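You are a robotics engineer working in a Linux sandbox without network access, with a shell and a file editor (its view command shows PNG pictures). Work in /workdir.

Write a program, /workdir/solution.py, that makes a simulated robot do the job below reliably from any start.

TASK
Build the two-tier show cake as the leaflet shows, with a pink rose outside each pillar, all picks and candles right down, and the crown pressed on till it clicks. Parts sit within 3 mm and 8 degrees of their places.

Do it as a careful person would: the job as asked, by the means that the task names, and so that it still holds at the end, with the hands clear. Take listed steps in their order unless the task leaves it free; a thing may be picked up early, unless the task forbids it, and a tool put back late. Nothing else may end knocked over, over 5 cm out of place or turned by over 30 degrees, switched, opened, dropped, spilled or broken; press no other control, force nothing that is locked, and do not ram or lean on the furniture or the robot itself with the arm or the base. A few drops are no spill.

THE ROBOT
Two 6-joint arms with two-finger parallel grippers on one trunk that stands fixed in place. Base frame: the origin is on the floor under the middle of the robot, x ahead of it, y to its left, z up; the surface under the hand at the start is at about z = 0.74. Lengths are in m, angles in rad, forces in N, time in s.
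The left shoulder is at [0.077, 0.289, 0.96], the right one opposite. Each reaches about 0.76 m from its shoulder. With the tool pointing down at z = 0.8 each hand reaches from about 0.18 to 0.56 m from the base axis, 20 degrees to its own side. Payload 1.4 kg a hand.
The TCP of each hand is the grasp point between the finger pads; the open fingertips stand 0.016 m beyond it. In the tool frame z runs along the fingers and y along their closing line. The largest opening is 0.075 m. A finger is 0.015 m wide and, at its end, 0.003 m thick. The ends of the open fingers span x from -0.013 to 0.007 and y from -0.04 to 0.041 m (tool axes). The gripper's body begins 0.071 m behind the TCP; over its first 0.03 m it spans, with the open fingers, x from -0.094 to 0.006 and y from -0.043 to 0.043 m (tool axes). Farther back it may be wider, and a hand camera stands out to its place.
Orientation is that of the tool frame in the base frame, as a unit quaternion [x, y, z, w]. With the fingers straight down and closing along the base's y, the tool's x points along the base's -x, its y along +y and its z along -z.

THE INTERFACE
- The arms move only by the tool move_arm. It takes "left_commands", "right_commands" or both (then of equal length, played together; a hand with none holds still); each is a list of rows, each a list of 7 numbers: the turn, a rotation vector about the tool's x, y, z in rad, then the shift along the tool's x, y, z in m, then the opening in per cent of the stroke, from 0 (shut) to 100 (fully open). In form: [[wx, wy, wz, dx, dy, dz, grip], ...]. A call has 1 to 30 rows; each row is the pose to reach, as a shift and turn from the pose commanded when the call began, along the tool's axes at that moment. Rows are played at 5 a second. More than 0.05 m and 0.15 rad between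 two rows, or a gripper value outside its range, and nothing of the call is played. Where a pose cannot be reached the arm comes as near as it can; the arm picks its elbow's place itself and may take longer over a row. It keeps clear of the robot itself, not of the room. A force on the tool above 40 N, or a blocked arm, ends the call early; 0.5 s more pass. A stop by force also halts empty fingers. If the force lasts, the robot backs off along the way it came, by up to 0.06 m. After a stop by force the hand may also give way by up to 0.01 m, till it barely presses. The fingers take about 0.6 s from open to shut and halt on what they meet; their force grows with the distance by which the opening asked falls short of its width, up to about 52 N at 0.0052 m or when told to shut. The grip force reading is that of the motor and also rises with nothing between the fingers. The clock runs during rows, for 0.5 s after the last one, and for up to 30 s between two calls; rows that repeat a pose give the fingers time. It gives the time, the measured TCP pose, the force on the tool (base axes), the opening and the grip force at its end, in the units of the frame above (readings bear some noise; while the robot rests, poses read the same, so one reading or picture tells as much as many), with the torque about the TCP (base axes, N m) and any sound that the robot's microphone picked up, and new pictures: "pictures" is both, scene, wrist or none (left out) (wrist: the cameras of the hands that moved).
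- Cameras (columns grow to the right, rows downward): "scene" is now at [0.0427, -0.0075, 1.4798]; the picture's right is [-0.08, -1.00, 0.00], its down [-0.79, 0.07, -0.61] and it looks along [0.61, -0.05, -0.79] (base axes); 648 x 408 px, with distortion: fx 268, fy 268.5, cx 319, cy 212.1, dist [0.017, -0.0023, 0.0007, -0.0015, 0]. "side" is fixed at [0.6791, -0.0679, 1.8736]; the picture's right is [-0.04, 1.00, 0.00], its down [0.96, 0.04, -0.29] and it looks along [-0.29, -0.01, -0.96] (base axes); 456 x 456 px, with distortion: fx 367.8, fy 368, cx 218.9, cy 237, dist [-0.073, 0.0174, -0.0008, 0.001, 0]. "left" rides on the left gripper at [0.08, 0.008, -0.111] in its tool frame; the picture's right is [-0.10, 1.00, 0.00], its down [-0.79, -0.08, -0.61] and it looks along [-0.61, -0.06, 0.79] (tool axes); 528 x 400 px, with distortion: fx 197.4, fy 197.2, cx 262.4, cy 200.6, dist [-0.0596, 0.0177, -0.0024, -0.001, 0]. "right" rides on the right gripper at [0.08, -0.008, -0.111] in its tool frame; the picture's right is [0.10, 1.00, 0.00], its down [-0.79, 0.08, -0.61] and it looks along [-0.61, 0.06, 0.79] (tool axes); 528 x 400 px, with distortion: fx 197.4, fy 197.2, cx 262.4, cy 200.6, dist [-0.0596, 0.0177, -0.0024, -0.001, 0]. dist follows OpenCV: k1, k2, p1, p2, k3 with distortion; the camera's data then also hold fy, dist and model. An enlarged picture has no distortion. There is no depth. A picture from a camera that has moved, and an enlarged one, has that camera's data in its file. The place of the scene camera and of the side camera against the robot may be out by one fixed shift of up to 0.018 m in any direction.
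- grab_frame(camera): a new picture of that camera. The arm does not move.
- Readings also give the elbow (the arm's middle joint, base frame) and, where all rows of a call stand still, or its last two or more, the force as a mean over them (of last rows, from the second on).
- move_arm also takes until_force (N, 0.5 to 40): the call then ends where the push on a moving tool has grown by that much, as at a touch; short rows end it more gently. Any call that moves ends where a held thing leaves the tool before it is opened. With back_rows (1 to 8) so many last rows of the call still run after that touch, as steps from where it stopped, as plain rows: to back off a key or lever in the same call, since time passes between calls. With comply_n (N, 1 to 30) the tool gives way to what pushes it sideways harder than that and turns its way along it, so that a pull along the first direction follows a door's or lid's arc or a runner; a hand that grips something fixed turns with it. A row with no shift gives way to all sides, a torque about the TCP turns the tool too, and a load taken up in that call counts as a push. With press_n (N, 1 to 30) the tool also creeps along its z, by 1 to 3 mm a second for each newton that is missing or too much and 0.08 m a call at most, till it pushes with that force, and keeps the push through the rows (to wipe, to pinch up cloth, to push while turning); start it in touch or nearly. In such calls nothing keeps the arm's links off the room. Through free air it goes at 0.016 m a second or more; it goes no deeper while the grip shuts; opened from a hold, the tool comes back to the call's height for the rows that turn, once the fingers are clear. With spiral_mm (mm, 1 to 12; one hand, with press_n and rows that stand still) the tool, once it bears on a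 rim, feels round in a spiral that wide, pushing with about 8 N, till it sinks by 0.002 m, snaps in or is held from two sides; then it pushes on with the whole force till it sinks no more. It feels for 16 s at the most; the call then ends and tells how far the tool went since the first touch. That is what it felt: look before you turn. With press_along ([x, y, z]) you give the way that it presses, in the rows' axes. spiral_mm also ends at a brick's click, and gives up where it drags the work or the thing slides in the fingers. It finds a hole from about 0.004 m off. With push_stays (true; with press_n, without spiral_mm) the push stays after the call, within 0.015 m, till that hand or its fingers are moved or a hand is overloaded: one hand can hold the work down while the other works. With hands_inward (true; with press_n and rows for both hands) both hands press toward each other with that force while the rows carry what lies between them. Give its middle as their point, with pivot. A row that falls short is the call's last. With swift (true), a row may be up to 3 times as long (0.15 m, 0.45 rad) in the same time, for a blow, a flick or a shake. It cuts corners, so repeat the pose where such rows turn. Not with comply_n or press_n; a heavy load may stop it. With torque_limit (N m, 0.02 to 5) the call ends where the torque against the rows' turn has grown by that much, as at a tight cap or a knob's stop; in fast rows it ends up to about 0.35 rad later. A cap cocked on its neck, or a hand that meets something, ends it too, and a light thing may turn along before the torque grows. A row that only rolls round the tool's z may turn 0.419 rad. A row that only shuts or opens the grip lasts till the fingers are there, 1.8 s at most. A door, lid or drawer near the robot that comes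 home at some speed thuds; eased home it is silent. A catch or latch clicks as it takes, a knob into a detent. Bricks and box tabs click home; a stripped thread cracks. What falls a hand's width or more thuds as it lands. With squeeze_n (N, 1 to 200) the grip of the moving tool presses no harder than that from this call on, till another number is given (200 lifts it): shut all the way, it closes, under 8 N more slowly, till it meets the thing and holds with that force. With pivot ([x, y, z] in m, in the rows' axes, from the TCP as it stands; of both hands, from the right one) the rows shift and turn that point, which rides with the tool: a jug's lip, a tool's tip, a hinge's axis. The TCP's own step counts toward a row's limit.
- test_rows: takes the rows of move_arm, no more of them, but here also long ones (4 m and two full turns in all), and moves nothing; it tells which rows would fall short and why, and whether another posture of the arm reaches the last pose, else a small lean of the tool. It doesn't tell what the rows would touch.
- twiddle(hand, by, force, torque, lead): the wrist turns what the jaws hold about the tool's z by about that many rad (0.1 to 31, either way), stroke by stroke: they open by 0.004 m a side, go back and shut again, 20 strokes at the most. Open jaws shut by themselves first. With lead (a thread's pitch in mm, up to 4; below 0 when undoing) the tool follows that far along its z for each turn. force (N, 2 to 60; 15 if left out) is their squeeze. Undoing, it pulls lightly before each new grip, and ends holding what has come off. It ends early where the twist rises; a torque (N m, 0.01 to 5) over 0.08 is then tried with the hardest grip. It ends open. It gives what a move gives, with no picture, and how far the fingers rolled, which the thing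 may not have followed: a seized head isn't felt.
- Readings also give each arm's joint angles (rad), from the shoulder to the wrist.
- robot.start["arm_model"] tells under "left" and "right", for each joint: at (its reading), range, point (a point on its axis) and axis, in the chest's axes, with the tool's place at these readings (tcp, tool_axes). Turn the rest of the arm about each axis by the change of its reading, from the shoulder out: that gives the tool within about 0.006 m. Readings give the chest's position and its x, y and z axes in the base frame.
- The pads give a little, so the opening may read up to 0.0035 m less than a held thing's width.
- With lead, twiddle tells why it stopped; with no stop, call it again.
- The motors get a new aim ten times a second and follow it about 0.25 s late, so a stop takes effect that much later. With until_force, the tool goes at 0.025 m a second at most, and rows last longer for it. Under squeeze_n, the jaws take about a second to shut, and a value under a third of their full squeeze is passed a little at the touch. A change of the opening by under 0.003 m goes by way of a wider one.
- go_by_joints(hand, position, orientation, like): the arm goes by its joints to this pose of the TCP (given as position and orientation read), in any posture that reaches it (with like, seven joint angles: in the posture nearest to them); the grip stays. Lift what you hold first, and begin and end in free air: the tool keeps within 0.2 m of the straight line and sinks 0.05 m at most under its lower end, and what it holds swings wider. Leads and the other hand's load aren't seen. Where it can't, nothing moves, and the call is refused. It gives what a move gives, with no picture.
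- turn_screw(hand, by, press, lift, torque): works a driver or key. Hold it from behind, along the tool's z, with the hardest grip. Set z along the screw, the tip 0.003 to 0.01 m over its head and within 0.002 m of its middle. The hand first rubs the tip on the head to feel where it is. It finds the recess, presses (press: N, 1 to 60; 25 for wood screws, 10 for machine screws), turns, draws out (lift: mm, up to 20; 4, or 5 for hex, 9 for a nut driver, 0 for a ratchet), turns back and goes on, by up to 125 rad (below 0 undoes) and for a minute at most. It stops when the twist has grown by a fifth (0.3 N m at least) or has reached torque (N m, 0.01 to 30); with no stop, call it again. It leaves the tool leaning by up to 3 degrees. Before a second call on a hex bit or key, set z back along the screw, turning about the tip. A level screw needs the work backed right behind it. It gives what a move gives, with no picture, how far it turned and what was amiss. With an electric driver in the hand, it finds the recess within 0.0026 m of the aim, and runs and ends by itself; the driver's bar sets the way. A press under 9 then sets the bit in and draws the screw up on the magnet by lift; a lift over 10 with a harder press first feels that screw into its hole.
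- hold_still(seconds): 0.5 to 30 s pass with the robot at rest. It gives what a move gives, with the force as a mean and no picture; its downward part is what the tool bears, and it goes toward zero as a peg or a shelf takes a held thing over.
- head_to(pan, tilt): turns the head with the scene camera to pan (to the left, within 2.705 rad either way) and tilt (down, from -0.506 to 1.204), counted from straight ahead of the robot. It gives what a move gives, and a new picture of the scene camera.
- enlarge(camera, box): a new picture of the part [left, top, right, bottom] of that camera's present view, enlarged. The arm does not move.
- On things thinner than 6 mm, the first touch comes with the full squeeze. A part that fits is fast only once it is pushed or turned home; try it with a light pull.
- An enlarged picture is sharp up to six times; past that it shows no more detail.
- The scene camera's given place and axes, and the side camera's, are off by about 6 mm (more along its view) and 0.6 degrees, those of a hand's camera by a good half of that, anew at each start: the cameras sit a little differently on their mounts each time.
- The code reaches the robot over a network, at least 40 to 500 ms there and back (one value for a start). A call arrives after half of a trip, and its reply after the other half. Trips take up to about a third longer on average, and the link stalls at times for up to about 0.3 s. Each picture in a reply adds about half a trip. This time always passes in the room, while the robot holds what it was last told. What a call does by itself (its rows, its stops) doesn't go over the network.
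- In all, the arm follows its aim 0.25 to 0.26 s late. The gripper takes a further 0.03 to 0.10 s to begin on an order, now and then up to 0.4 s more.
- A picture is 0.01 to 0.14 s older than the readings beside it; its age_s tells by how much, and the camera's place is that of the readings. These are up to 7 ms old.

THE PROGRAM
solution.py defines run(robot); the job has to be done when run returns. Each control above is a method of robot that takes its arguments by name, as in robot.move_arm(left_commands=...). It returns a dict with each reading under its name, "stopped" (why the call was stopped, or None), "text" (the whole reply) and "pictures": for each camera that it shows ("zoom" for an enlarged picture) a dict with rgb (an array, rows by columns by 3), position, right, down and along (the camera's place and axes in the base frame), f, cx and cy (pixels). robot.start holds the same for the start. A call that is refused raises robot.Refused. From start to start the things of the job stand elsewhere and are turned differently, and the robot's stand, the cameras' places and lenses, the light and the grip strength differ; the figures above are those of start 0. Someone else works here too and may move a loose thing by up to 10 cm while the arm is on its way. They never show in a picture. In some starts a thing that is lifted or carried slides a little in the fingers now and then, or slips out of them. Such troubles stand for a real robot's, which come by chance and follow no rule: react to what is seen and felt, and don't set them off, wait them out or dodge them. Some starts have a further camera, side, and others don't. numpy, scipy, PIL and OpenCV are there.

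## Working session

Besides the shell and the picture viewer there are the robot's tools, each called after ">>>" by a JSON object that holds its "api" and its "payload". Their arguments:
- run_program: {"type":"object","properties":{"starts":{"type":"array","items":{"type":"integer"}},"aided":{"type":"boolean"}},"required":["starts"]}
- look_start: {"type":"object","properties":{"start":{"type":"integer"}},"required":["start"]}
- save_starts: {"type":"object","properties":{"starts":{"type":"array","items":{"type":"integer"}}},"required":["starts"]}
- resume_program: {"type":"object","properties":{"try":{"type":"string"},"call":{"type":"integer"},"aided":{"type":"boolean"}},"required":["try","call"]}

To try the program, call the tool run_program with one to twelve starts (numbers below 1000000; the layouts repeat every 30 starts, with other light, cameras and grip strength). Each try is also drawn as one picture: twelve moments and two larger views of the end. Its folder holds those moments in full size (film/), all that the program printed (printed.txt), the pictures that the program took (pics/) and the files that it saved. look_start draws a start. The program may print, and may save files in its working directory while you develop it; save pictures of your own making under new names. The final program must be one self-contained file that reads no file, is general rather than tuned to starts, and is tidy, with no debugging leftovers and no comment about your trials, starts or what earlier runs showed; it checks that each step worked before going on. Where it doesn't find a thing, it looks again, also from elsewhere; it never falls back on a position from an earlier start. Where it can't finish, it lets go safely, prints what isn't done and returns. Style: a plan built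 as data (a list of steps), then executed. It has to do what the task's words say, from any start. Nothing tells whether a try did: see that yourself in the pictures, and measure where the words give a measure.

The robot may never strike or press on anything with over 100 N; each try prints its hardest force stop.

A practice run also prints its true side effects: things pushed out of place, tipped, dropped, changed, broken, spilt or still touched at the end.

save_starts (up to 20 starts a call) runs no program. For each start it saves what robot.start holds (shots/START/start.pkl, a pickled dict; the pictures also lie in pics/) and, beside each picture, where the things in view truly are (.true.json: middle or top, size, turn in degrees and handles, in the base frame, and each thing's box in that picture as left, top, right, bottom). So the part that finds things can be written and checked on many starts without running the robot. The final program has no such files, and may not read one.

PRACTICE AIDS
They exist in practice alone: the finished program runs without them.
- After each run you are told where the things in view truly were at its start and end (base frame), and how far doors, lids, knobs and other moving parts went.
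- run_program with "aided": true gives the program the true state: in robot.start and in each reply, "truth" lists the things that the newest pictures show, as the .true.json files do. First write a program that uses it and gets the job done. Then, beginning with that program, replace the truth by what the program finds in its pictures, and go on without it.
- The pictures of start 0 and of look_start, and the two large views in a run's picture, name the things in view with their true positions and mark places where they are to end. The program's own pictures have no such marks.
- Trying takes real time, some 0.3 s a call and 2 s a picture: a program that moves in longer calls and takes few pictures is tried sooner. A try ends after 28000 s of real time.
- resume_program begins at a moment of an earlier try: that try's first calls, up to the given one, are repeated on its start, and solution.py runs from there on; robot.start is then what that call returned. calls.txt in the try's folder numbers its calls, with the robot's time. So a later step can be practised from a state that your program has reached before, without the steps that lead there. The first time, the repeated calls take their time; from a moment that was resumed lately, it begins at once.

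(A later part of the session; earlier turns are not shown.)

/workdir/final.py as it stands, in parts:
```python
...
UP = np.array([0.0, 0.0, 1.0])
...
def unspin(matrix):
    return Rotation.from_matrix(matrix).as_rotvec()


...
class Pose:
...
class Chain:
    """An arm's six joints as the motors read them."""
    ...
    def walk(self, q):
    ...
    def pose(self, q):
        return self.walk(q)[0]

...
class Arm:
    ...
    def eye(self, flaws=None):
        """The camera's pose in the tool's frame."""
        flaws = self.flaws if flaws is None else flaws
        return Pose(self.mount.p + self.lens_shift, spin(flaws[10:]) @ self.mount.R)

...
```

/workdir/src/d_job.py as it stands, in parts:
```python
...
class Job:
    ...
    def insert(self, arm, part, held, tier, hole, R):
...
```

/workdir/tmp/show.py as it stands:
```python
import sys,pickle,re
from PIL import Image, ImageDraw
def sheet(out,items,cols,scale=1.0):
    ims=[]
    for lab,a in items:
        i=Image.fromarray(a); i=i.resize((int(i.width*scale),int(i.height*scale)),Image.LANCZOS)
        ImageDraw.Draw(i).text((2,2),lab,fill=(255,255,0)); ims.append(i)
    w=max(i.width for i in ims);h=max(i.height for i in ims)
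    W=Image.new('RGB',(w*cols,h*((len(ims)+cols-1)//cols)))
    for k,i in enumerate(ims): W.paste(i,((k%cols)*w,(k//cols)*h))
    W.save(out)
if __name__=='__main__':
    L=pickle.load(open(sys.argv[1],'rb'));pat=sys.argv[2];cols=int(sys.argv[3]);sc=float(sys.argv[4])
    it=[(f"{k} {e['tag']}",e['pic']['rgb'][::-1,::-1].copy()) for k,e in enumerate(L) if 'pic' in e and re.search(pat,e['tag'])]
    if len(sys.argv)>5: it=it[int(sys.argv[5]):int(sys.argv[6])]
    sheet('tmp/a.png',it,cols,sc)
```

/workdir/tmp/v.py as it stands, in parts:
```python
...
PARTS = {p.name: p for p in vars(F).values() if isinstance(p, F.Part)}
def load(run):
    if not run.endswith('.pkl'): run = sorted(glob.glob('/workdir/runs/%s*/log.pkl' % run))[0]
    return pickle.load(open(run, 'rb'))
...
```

```bash
cd /workdir; cat > tmp/j4.py <<'EOF'
import sys; sys.path.insert(0,'/workdir/tmp')
from v import *
from scipy.spatial.transform import Rotation
st=pickle.load(open('shots/0/start.pkl','rb')); ch=F.Chain(st,'left')
out=pickle.load(open('tmp/j.pkl','rb')); L=load('015')
looks={e['n']:e for e in L if 'view' in e and 'q' in e}
moves={e['n']:e for e in L if e['tag']=='move'}
A=[];B=[];C=[];Cq=[]
for n,path,q,q2 in out:
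    if n+1 in looks:
        r=moves[n]['r']; P=ch.pose(q2); K=ch.pose(looks[n+1]['q']); Q=ch.pose(np.array(r['left_joint angles'])[F.Chain.JOINTS])
        A.append(np.c_[P.R,np.eye(3)]); B.append(np.c_[K.p-P.p,Q.p-P.p,K.p-Q.p,F.unspin(K.R@P.R.T),F.unspin(Q.R@P.R.T),F.unspin(K.R@Q.R.T)])
A=np.vstack(A);B=np.vstack(B)*1e3
x=np.linalg.lstsq(A,B,rcond=None)[0]
for k,nm in enumerate(['cam-read','joints-read','cam-joints','rot cam-read','rot joints-read','rot cam-joints']): print(nm,x[:,k],'rms',B[:,k].std(),(B-A@x)[:,k].std())
print(st['arm_model']['left'])
EOF
python3 tmp/j4.py
```

```text
cam-read [ 1.0804  0.5254 -0.9842  1.1819 -0.2448 -0.9647] rms 0.724879739410431 0.20373028070298374
joints-read [0.0156 0.0679 0.0305 0.0418 0.1049 0.0795] rms 0.2933967433340513 0.2891038650925056
cam-joints [ 1.0647  0.4575 -1.0147  1.1401 -0.3497 -1.0442] rms 0.7383219509426386 0.33933108387536814
rot cam-read [-2.328   1.6494 -0.419  -1.0226 -0.9909 -0.5746] rms 1.2690419124700247 0.8804370099230813
rot joints-read [-1.1391 -0.112  -1.1811 -0.0271  0.1719 -1.4811] rms 1.1042204443301684 1.0877842458739815
rot cam-joints [-1.1885  1.7613  0.7621 -0.9953 -1.163   0.9069] rms 1.1715147724765913 0.8756191919459209
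{'at': [0.56601, 0.31364, 0.0, 1.45142, 1.37183, 1.56364, 0.56374], 'range': [[-2.58309, 3.01942], [-1.53589, 2.05949], [0.0, 0.0], [0.03491, 3.05433], [-1.53589, 1.53589], [0.03491, 3.10669], [-2.05949, 2.05949]], 'point': [[0.06, 0.3, -0.0409], [0.0769, 0.2893, 0.0], [0.0769, 0.2893, 0.0], [0.1456, 0.2456, 0.2511], [0.3583, 0.1105, 0.2627], [0.392, 0.0891, 0.1889], [0.3586, 0.11, 0.1534]], 'axis': [[0.0, 0.0, -1.0], [0.5362, 0.8441, 0.0], [0.0, 0.0, 0.0], [0.5362, 0.8441, 0.0], [0.5362, 0.8441, 0.0], [0.8441, -0.5362, 0.0048], [-0.0003, 0.0086, 1.0]], 'slides': [False, False, False, False, False, False, False], 'tcp': [0.3147, 0.109, 0.0224], 'tool_axes': [[-1.0, 0.0022, -0.0003], [0.0022, 1.0, -0.0086], [0.0003, -0.0086, -1.0]]}
```

```bash
cd /workdir; cat > tmp/k.py <<'EOF'
import sys; sys.path.insert(0,'/workdir/tmp')
from v import *
st=pickle.load(open('shots/0/start.pkl','rb')); ch=F.Chain(st,'left')
out=pickle.load(open('tmp/j.pkl','rb')); L=load('015')
moves={e['n']:e for e in L if e['tag']=='move'}
X=[];T=[];G=[]
for n,path,q,q2 in out:
    r=moves[n]['r']; P,ax,pt=ch.walk(q2)
    J=np.vstack([np.cross(ax,P.p-pt).T,ax.T])
    T.append(J.T@np.r_[r['left_ft_force'],r['left_moment']]); X.append(q2-path[-1]); G.append(ch.load(q2))
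X,T,G=map(np.array,(X,T,G))
for j in range(6):
    A=np.c_[X[:,j],G[:,j],np.ones(len(X))]; x=np.linalg.lstsq(A,T[:,j],rcond=None)[0]
    A2=np.c_[T[:,j],G[:,j],np.ones(len(X))]; x2=np.linalg.lstsq(A2,X[:,j],rcond=None)[0]
    print(j,x,'inv',1/x2[0],'std tau',T[:,j].std(),'resid',(T[:,j]-A@x).std(),'std dq',X[:,j].std())
EOF
python3 tmp/k.py; ls dev; sed -n 1,200p dev/$(ls -t dev | head -1) | cut -c1-200 | tail -60
```

```text
0 [21.2809  0.     -0.0341] inv 945.5449190486918 std tau 0.25650824868881483 resid 0.25360526780805187 std dq 0.0018082771833160755
1 [36.2242 -0.0235  0.1625] inv 175.1867990488768 std tau 0.5393557029977786 resid 0.47795874367462926 std dq 0.006736750253692988
2 [24.2504 -0.1042  0.5061] inv 271.7117006239726 std tau 0.5323032136362225 resid 0.5051995775842408 std dq 0.00652154389887092
3 [-3.1097 -0.0726  0.039 ] inv -672.1903924796763 std tau 0.36277533131378525 resid 0.36162790729798816 std dq 0.007959768752802562
4 [ 2.3158 -0.027   0.0084] inv 260.16376782878143 std tau 0.0936217818542646 resid 0.09320376898042988 std dq 0.003966596451846988
5 [ 4.2189 69.5726 -0.0133] inv 82.62051603316372 std tau 0.040184444989688366 resid 0.03912829825579516 std dq 0.0021561188335402987
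base.py
core.py
e1.py
e2.py
e3.py
e4.py
e5.py
e6.py
e7.py
e8.py
e9.py
        p, R = self.chain.pose(q + self.bend(q, f))
        return R @ spin(f[10:13]) @ self.cam_R, p + R @ (self.cam_t + self.cam_shift)
    def joints_for(self, p, R):
        q = self.chain.solve(p, R, self.q)
        return q - self.bend(q - self.bend(q))
    def azimuth(self, p):
        d = p - self.chain.points[0]
        return np.arctan2(d[1], d[0])
    def play(self, qs, grip=None, quiet=False, **kw):
        self.grip = self.grip if grip is None else grip
        p0, R0 = self.chain.pose(self.aim)
        rows = []
        for q in qs:
            p, R = self.chain.pose(q)
            rows.append([*map(float, unspin(R0.T @ R)), *map(float, R0.T @ (p - p0)), float(self.grip)])
        self.read(self.robot.move_arm(**{self.hand + "_commands": rows}, **kw))
        self.aim = qs[-1].copy()
        r=self.r
        extra=[l for l in r['text'].split('\n') if not l.startswith(('left_','right_','chest','head','time','left joints','right joints'))]
        p,R=self.chain.pose(self.aim)
        LOG.append(dict(tag='move',hand=self.hand,aim=self.aim.copy(),q=self.q.copy(),r={k:v for k,v in r.items() if k not in('pictures','truth')}))
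        if not quiet and VERBOSE: print(self.hand,'t',r['time'],'true',self.true()[0],'err',((self.p-p)*1e3).round(1),'dq',((self.q-self.aim)*1e3).round(1),'F',self.force,'w',self.width,r[self.hand+'_
        if r['stopped'] or 'out of reach' in r['text']: self.aim=self.q.copy()
    def line(self, q, step=0.03):
        (p0, R0), (p1, R1) = self.chain.pose(self.aim), self.chain.pose(q)
        w = unspin(R1 @ R0.T)
        n = int(max(1, np.ceil(np.linalg.norm(p1 - p0) / step), np.ceil(np.linalg.norm(w) / 0.11)))
        qs=[]
        for k in range(1,n+1):
            qq=self.chain.solve(p0+(p1-p0)*k/n, spin(w*k/n)@R0, qs[-1] if qs else self.aim)
            qs.append(qq if qq is not None else self.aim+(q-self.aim)*k/n)
        return qs
    def go(self, p, R=None, grip=None, step=0.03, settle=False, hold=0, **kw):
        R = self.goal[1] if R is None else R
        self.goal = (np.array(p, float), R)
        q = self.joints_for(*self.goal)
        qs = self.line(q, step)
        if settle:
            a=np.array([0.004,0.010,-0.008,0.012,0.02,0.02])
            qs += [q + a * (-0.72) ** k for k in range(7)] + [q]
        self.play(qs + [q] * hold, grip, **kw)
    def look(self, tag, box=None, points=None, pad=10):
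        if points is not None:
            R, t = self.camera(self.q)
            uv = View(self.lens, R, t).project(np.array(points))
            box = np.r_[uv.min(0) - pad, uv.max(0) + pad]
        H, W = self.lens["rgb"].shape[:2]
        box = [int(v) for v in np.clip(box, 0, [W, H, W, H])]
        r = self.robot.enlarge(camera=self.hand, box=box); pic=r["pictures"]["zoom"]
        raw = View(pic); R = raw.R @ self.cam_R.T
        q = self.chain.solve(raw.t - R @ self.cam_t, R, self.q)
        view = View(pic, *self.camera(q)); view.q = q
        LOG.append(dict(tag=tag,hand=self.hand,pic=pic,R=view.R,t=view.t,q=q,tool=self.true(q),truth=r.get('truth'),width=self.width))
        return view

def fingertips(views):
    g=np.max([v.rgb.astype(np.float32).mean(2) for v in views],0)
    return g
TIP=np.array([0.005,0.0012,0.016])
def find_tips(arm, view):
```

```bash
cd /workdir; python3 tmp/v.py 015 '93,135,78,225,206,242' 3 640; cp tmp/a.png tmp/b.png;  python3 tmp/v.py 015 '93,135,78,225,206,242' 3 640 --raw
```

```text
6
6
```

View /workdir/tmp/b.png

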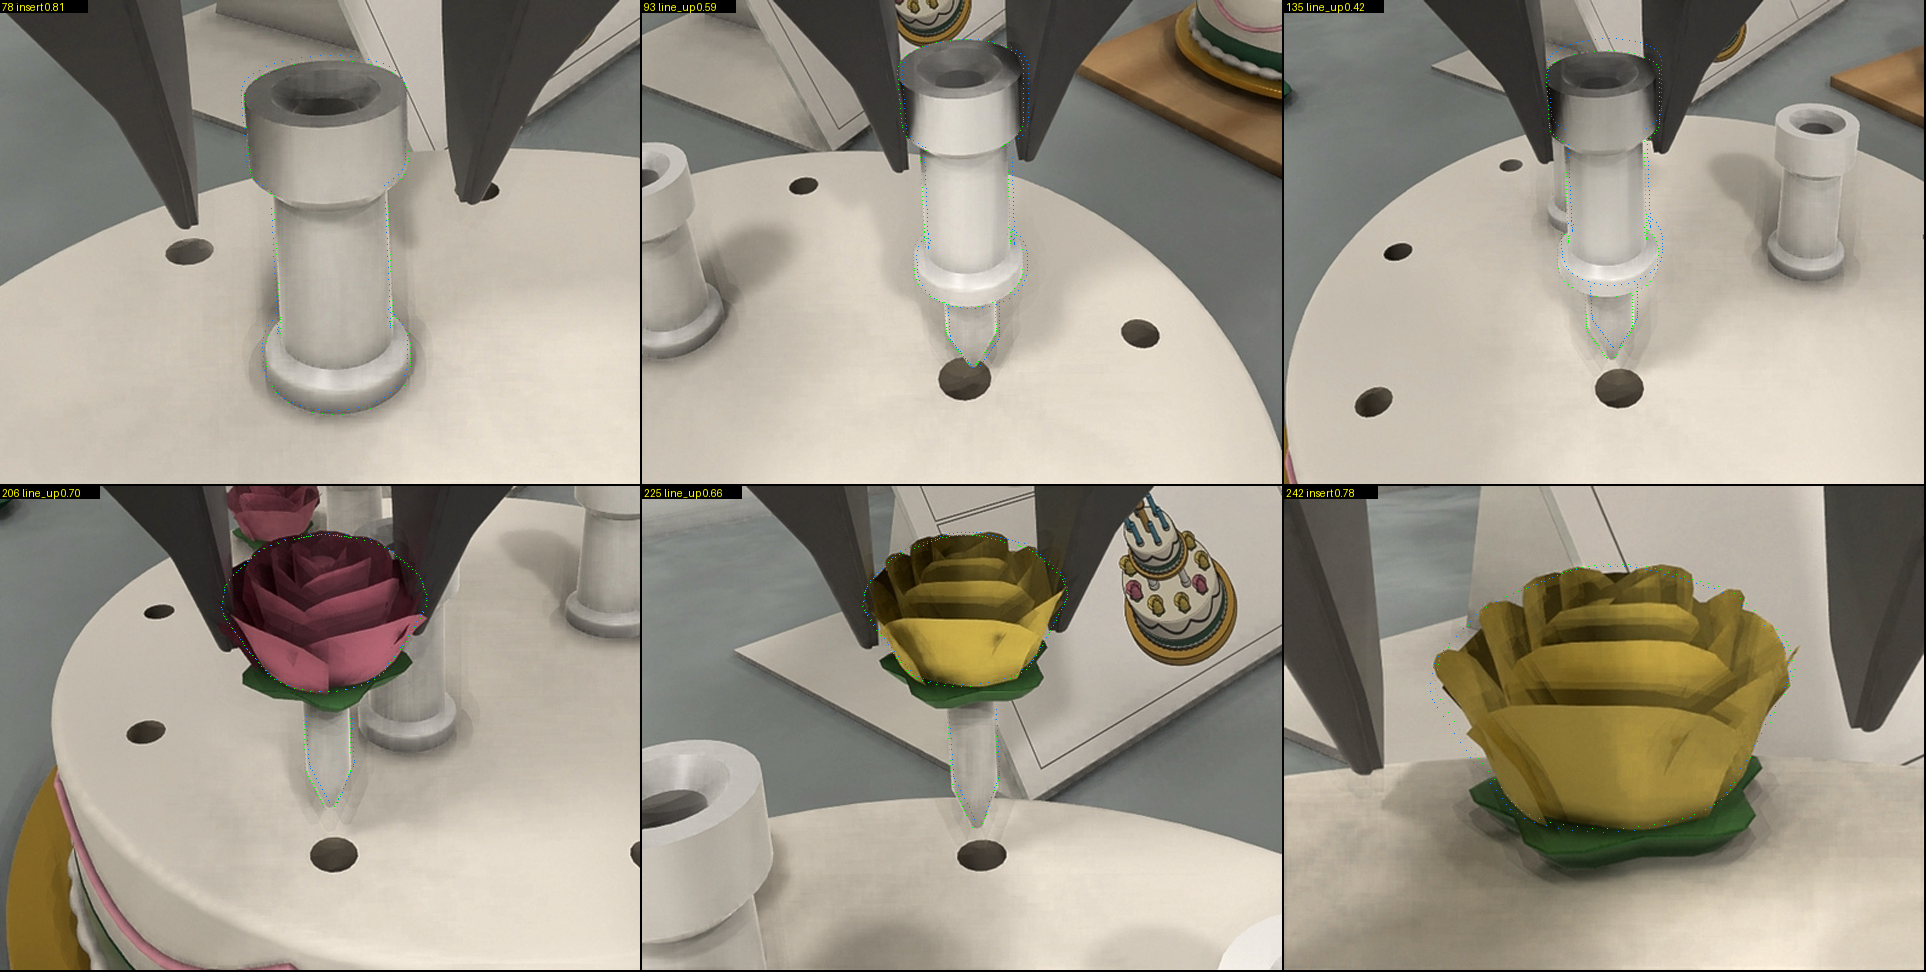

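```bash
cd /workdir; cat > tmp/tt.py <<'EOF'
import sys; sys.path.insert(0,'/workdir/tmp')
from v import *
L=load(sys.argv[1])
for e in L:
    if e['tag'] in sys.argv[2].split(',') and e.get('fits') and e['truth']:
        f=e['fits'][-1]; P=F.Pose(*f['pose']); part=PARTS[f['part']]; mid=P@(F.UP*part.length/2)
        th=e['truth']['things'] if isinstance(e['truth'],dict) else e['truth']
        t=min(th,key=lambda t:np.linalg.norm(np.array(t['centre'])-mid))
        G=F.Pose(*f['guess'])
        print(e['n'],e['tag'],f['part'],'%.2f'%f['share'],'est tilt %.1f'%np.degrees(P.tilt),(np.degrees(F.UP@P.R)[:2]).round(1),'true',t['tilt'],t['name'][:8],((mid-t['centre'])@P.R*1e3).round(1))
EOF
python3 tmp/tt.py 015 line_up | tail -48
```

```text
95 line_up pillar 0.52 est tilt 0.3 [ 0.2 -0.2] true 0 cake pil [ 0.6 -3.3  0.3]
97 line_up pillar 0.57 est tilt 0.3 [-0.3 -0.1] true 0 cake pil [ 0.1 -3.7  0.3]
99 line_up pillar 0.52 est tilt 0.1 [-0.   0.1] true 0 cake pil [ 0.5 -3.9  0.4]
102 line_up pillar 0.51 est tilt 0.4 [-0.1  0.4] true 0 cake pil [ 0.6 -4.9  0.8]
104 line_up pillar 0.56 est tilt 0.3 [ 0.2 -0.2] true 0 cake pil [ 0.8 -6.2  0.5]
106 line_up pillar 0.53 est tilt 0.1 [-0.1 -0.1] true 0 cake pil [ 1.  -6.   0.5]
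109 line_up pillar 0.56 est tilt 0.4 [ 0.3 -0.3] true 0 cake pil [ 0.6 -5.5  0.8]
111 line_up pillar 0.55 est tilt 0.2 [-0.1 -0.2] true 0 cake pil [ 0.4 -5.5  0.6]
113 line_up pillar 0.57 est tilt 0.3 [-0.3 -0. ] true 0 cake pil [ 0.7 -5.   0.7]
116 line_up pillar 0.55 est tilt 0.1 [-0.1 -0.1] true 0 cake pil [ 0.6 -3.9 -0.2]
135 line_up pillar 0.42 est tilt 1.0 [0.3 0.9] true 0 cake pil [-1.2 -4.9  0.9]
137 line_up pillar 0.44 est tilt 0.9 [0.3 0.9] true 0 cake pil [-0.8 -5.8  0.1]
156 line_up pink rose 0.81 est tilt 1.7 [-1.7  0.1] true 1 pink sug [-2.1 -4.9  0.5]
158 line_up pink rose 0.81 est tilt 2.6 [-2.6  0.6] true 1 pink sug [-3.2 -4.5  0.5]
160 line_up pink rose 0.79 est tilt 0.6 [ 0.6 -0. ] true 2 pink sug [-2.7 -3.5  1.1]
163 line_up pink rose 0.81 est tilt 0.6 [ 0.5 -0.2] true 2 pink sug [-2.8 -3.3  0.6]
165 line_up pink rose 0.81 est tilt 0.6 [ 0.5 -0.3] true 2 pink sug [-2.7 -3.9  1.4]
168 line_up pink rose 0.84 est tilt 0.2 [-0.1 -0.2] true 2 pink sug [-3.4 -3.2  1.1]
185 line_up pink rose 0.69 est tilt 1.6 [-1.4  0.8] true 1 pink sug [ 5.5 -4.8  1.4]
187 line_up pink rose 0.73 est tilt 1.9 [-1.7  0.8] true 1 pink sug [ 5.9 -5.1  2.2]
206 line_up pink rose 0.70 est tilt 2.1 [-1.7  1.3] true 0 pink sug [-2.2 -4.3  0.8]
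225 line_up yellow rose 0.66 est tilt 2.3 [-2.2  0.6] true 0 yellow s [ 0.8 -5.3 -0.6]
227 line_up yellow rose 0.70 est tilt 0.9 [-0.7  0.5] true 2 yellow s [ 0.3 -5.1  0.3]
229 line_up yellow rose 0.64 est tilt 1.5 [-1.4  0.6] true 2 yellow s [-0.1 -5.4 -0.7]
232 line_up yellow rose 0.68 est tilt 2.2 [-2.   0.9] true 2 yellow s [ 0.1 -5.2 -0.7]
235 line_up yellow rose 0.63 est tilt 2.5 [-2.4  0.8] true 2 yellow s [ 0.4 -4.4 -0.3]
238 line_up yellow rose 0.64 est tilt 2.2 [-2.   0.9] true 2 yellow s [ 0.  -4.2  0.2]
257 line_up yellow rose 0.81 est tilt 2.8 [-2.4  1.4] true 1 yellow s [ 4.7 -5.6  0.7]
259 line_up yellow rose 0.73 est tilt 1.3 [-1.2 -0.4] true 2 yellow s [ 4.  -4.4  0.8]
261 line_up yellow rose 0.80 est tilt 1.5 [-1.5  0.1] true 2 yellow s [ 3.1 -3.7  1. ]
282 line_up yellow rose 0.75 est tilt 0.4 [-0.4 -0.1] true 1 yellow s [-1.1 -5.3 -0.8]
284 line_up yellow rose 0.71 est tilt 1.8 [-1.8  0.2] true 0 yellow s [-1.7 -4.8 -1.8]
286 line_up yellow rose 0.73 est tilt 2.0 [-1.9  0.3] true 1 yellow s [-2.2 -4.8 -0.7]
305 line_up yellow rose 0.78 est tilt 0.8 [-0.6  0.6] true 0 yellow s [-0.9 -4.1 -1.1]
324 line_up yellow rose 0.66 est tilt 2.3 [-2.1  1. ] true 1 yellow s [ 1.3 -5.4  0.4]
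326 line_up yellow rose 0.78 est tilt 1.9 [-1.9 -0.4] true 1 yellow s [ 0.6 -5.9  1.8]
328 line_up yellow rose 0.71 est tilt 1.5 [-1.5  0.1] true 2 yellow s [ 0.2 -4.7  1. ]
330 line_up yellow rose 0.73 est tilt 2.1 [-2.1  0.3] true 2 yellow s [-0.3 -4.6  1.7]
332 line_up yellow rose 0.72 est tilt 0.1 [ 0.1 -0.1] true 3 yellow s [-0.7 -4.9  1.5]
335 line_up yellow rose 0.72 est tilt 0.5 [0.4 0.3] true 4 yellow s [-1.  -4.2  1.4]
337 line_up yellow rose 0.73 est tilt 0.2 [0.2 0.1] true 4 yellow s [-1.7 -4.4  1.7]
340 line_up yellow rose 0.72 est tilt 0.8 [-0.8 -0.1] true 2 yellow s [-1.5 -5.   1.8]
342 line_up yellow rose 0.74 est tilt 1.0 [-1.  -0.1] true 2 yellow s [-1.3 -5.5  1.6]
361 line_up yellow rose 0.68 est tilt 1.5 [-1.5  0.3] true 0 yellow s [ 0.2 -5.5 -0.2]
363 line_up yellow rose 0.68 est tilt 3.6 [-3.5  1. ] true 0 yellow s [ 0.1 -5.9  0. ]
365 line_up yellow rose 0.60 est tilt 0.6 [0.6 0. ] true 3 yellow s [ 0.6 -5.   0.5]
367 line_up yellow rose 0.56 est tilt 1.1 [ 1.1 -0.2] true 4 yellow s [ 0.  -4.8  1.3]
369 line_up yellow rose 0.60 est tilt 0.5 [-0.   0.5] true 4 yellow s [ 0.  -4.7  1.2]
```

```bash
cd /workdir; ls -lt dev | head -5; cat dev/e9.py | cut -c1-220 | tail -50; python3 tmp/show.py runs/013_start0/log.pkl 'under|uhigh|close|uat' 3 1
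```

```text
total 56
-rw-r--r-- 1 agent agent 12806 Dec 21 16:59 core.py
-rw-r--r-- 1 agent agent  3244 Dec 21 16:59 e9.py
-rw-r--r-- 1 agent agent  1167 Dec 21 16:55 e8.py
-rw-r--r-- 1 agent agent   953 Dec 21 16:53 e7.py
  finally: dump()
UPPER=ring(0.04,6)
def blobs(v,kind,z):
    a=cv2.GaussianBlur(v.rgb.astype(np.float32),(0,0),1)+4;r,g,b=a[...,0],a[...,1],a[...,2]
    m=(b>1.45*r)&(g>1.2*r) if kind=='blue' else (r>2.2*g)&(r>1.9*b)&(b>0.9*g)
    n,l,st,ce=cv2.connectedComponentsWithStats(m.astype(np.uint8))
    k=np.argsort(-st[1:,4])[:6 if kind=='blue' else 1]+1
    return v.on_level(ce[k],z),st[k,4]
def run2(robot):
    L=Arm(robot,'left');R=Arm(robot,'right')
    tr=truth(robot,'lower')[0];c=np.array([*tr['centre'][:2],0.806]);yaw=np.radians(tr['yaw']+90)
    L.go([0.25,0.47,1.0],facing(0,0))
    c2,y2=calibrate(R,c,yaw)
    R.go(R.goal[0]+[-.05,-.03,.05]);R.go([0.36,-0.33,0.93],facing(0,0.1),hold=2)
    v=R.look('rack',points=np.array([[0.32,-0.42,0.78],[0.32,-0.22,0.78],[0.44,-0.42,0.82],[0.44,-0.22,0.82]]))
    print(blobs(v,'blue',0.791),blobs(v,'red',0.80))
    for p,lean in [([0.35,-0.39,0.85],25),([0.36,-0.26,0.84],35),([0.40,-0.31,0.86],35)]:
        R.go(p,facing(R.azimuth(np.array(p)),np.radians(lean)),hold=2);t=np.array([*p[:2],0.79]);R.look('close',points=np.vstack([t+ring(0.035,8),t+UP*0.035]))
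    R.go([0.3,-0.33,0.98],facing(0,0.2))
    L.go([0.4,0.15,0.97],facing(-0.4,0.5))
    c1,y1=calibrate(L,c,yaw)
    H=LOWER_HOLES@spin(UP*y1).T+c1
    for name,k,zg,hole,lean,op in [('pillar',2,0.817,0,35,55),('pillar',1,0.817,2,35,55),('pillar',0,0.817,1,35,55)]:
        t=np.array([*truth(robot,name)[k]['centre'][:2],zg]);lean=np.radians(lean)
        L.go([*L.goal[0][:2],0.91])
        L.go([*t[:2],0.87],facing(L.azimuth(t),lean),grip=op,hold=2);L.look('pabove',points=[t+UP*.02,t-UP*.05],pad=15)
        L.go(t,step=0.015,settle=True)
        L.go(t,grip=0,hold=5,squeeze_n=20);L.look('pat',box=[218,105,306,215])
        L.go(t+UP*0.05,step=0.01,settle=True);L.look('plift',box=[218,105,306,215])
        h=H[hole]+UP*(zg-0.748)
        L.go([*t[:2],0.925])
        L.go([*h[:2],0.925],facing(L.azimuth(h),lean))
        L.go(h+UP*0.008,settle=True);L.look('phover',box=[218,95,306,215])
        L.go(h-UP*0.03,step=0.004,hold=1)
        L.go(L.goal[0],grip=op,hold=4);L.look('pdone',box=[218,105,306,215])
        L.go(h+UP*0.02,step=0.015)
    L.go([0.42,0.15,0.95]);L.go([0.42,0.10,0.90],facing(-1.1,np.radians(55)),grip=100)
    R.go([0.45,-0.1,0.96],facing(0.55,0.6),hold=2);R.look('pillars',points=np.vstack([c+ring(.1,8),c+UP*.06]))
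    R.go([0.45,-0.3,0.96])
    u=truth(robot,'upper')[0];t=np.array([*u['centre'][:2],0.84]);lean=np.radians(40)
    R.go(t+UP*0.08,facing(R.azimuth(t),lean),grip=50,hold=2);R.look('uabove',points=t-UP*0.03+ring(.066,8))
    R.go(t,step=0.015,settle=True);R.look('uat',points=np.vstack([t-UP*0.03+ring(.05,8),t+UP*.02]))
    R.go(t,grip=0,hold=5,squeeze_n=200)
    R.go(t+UP*0.05,step=0.01)
    R.go([0.5,-0.25,0.97]);R.go([0.49,-0.17,1.0],hold=3);show_truth(R,'upper',0)
    for dy in (0,-0.5):
        R.go([0.49,-0.17,1.02],facing(R.azimuth(t)-dy,lean),hold=3)
        p=R.true()[0];L.look('under',points=np.vstack([p-UP*0.09+ring(.07,8),p+UP*.02]))
        R.look('uhigh',points=np.vstack([p-UP*0.03+ring(.05,8),p+UP*.02]));show_truth(R,'upper',0)
    print(c2,y2,R.flaws.tolist(),R.cam_shift.tolist(),L.flaws.tolist(),L.cam_shift.tolist())
```

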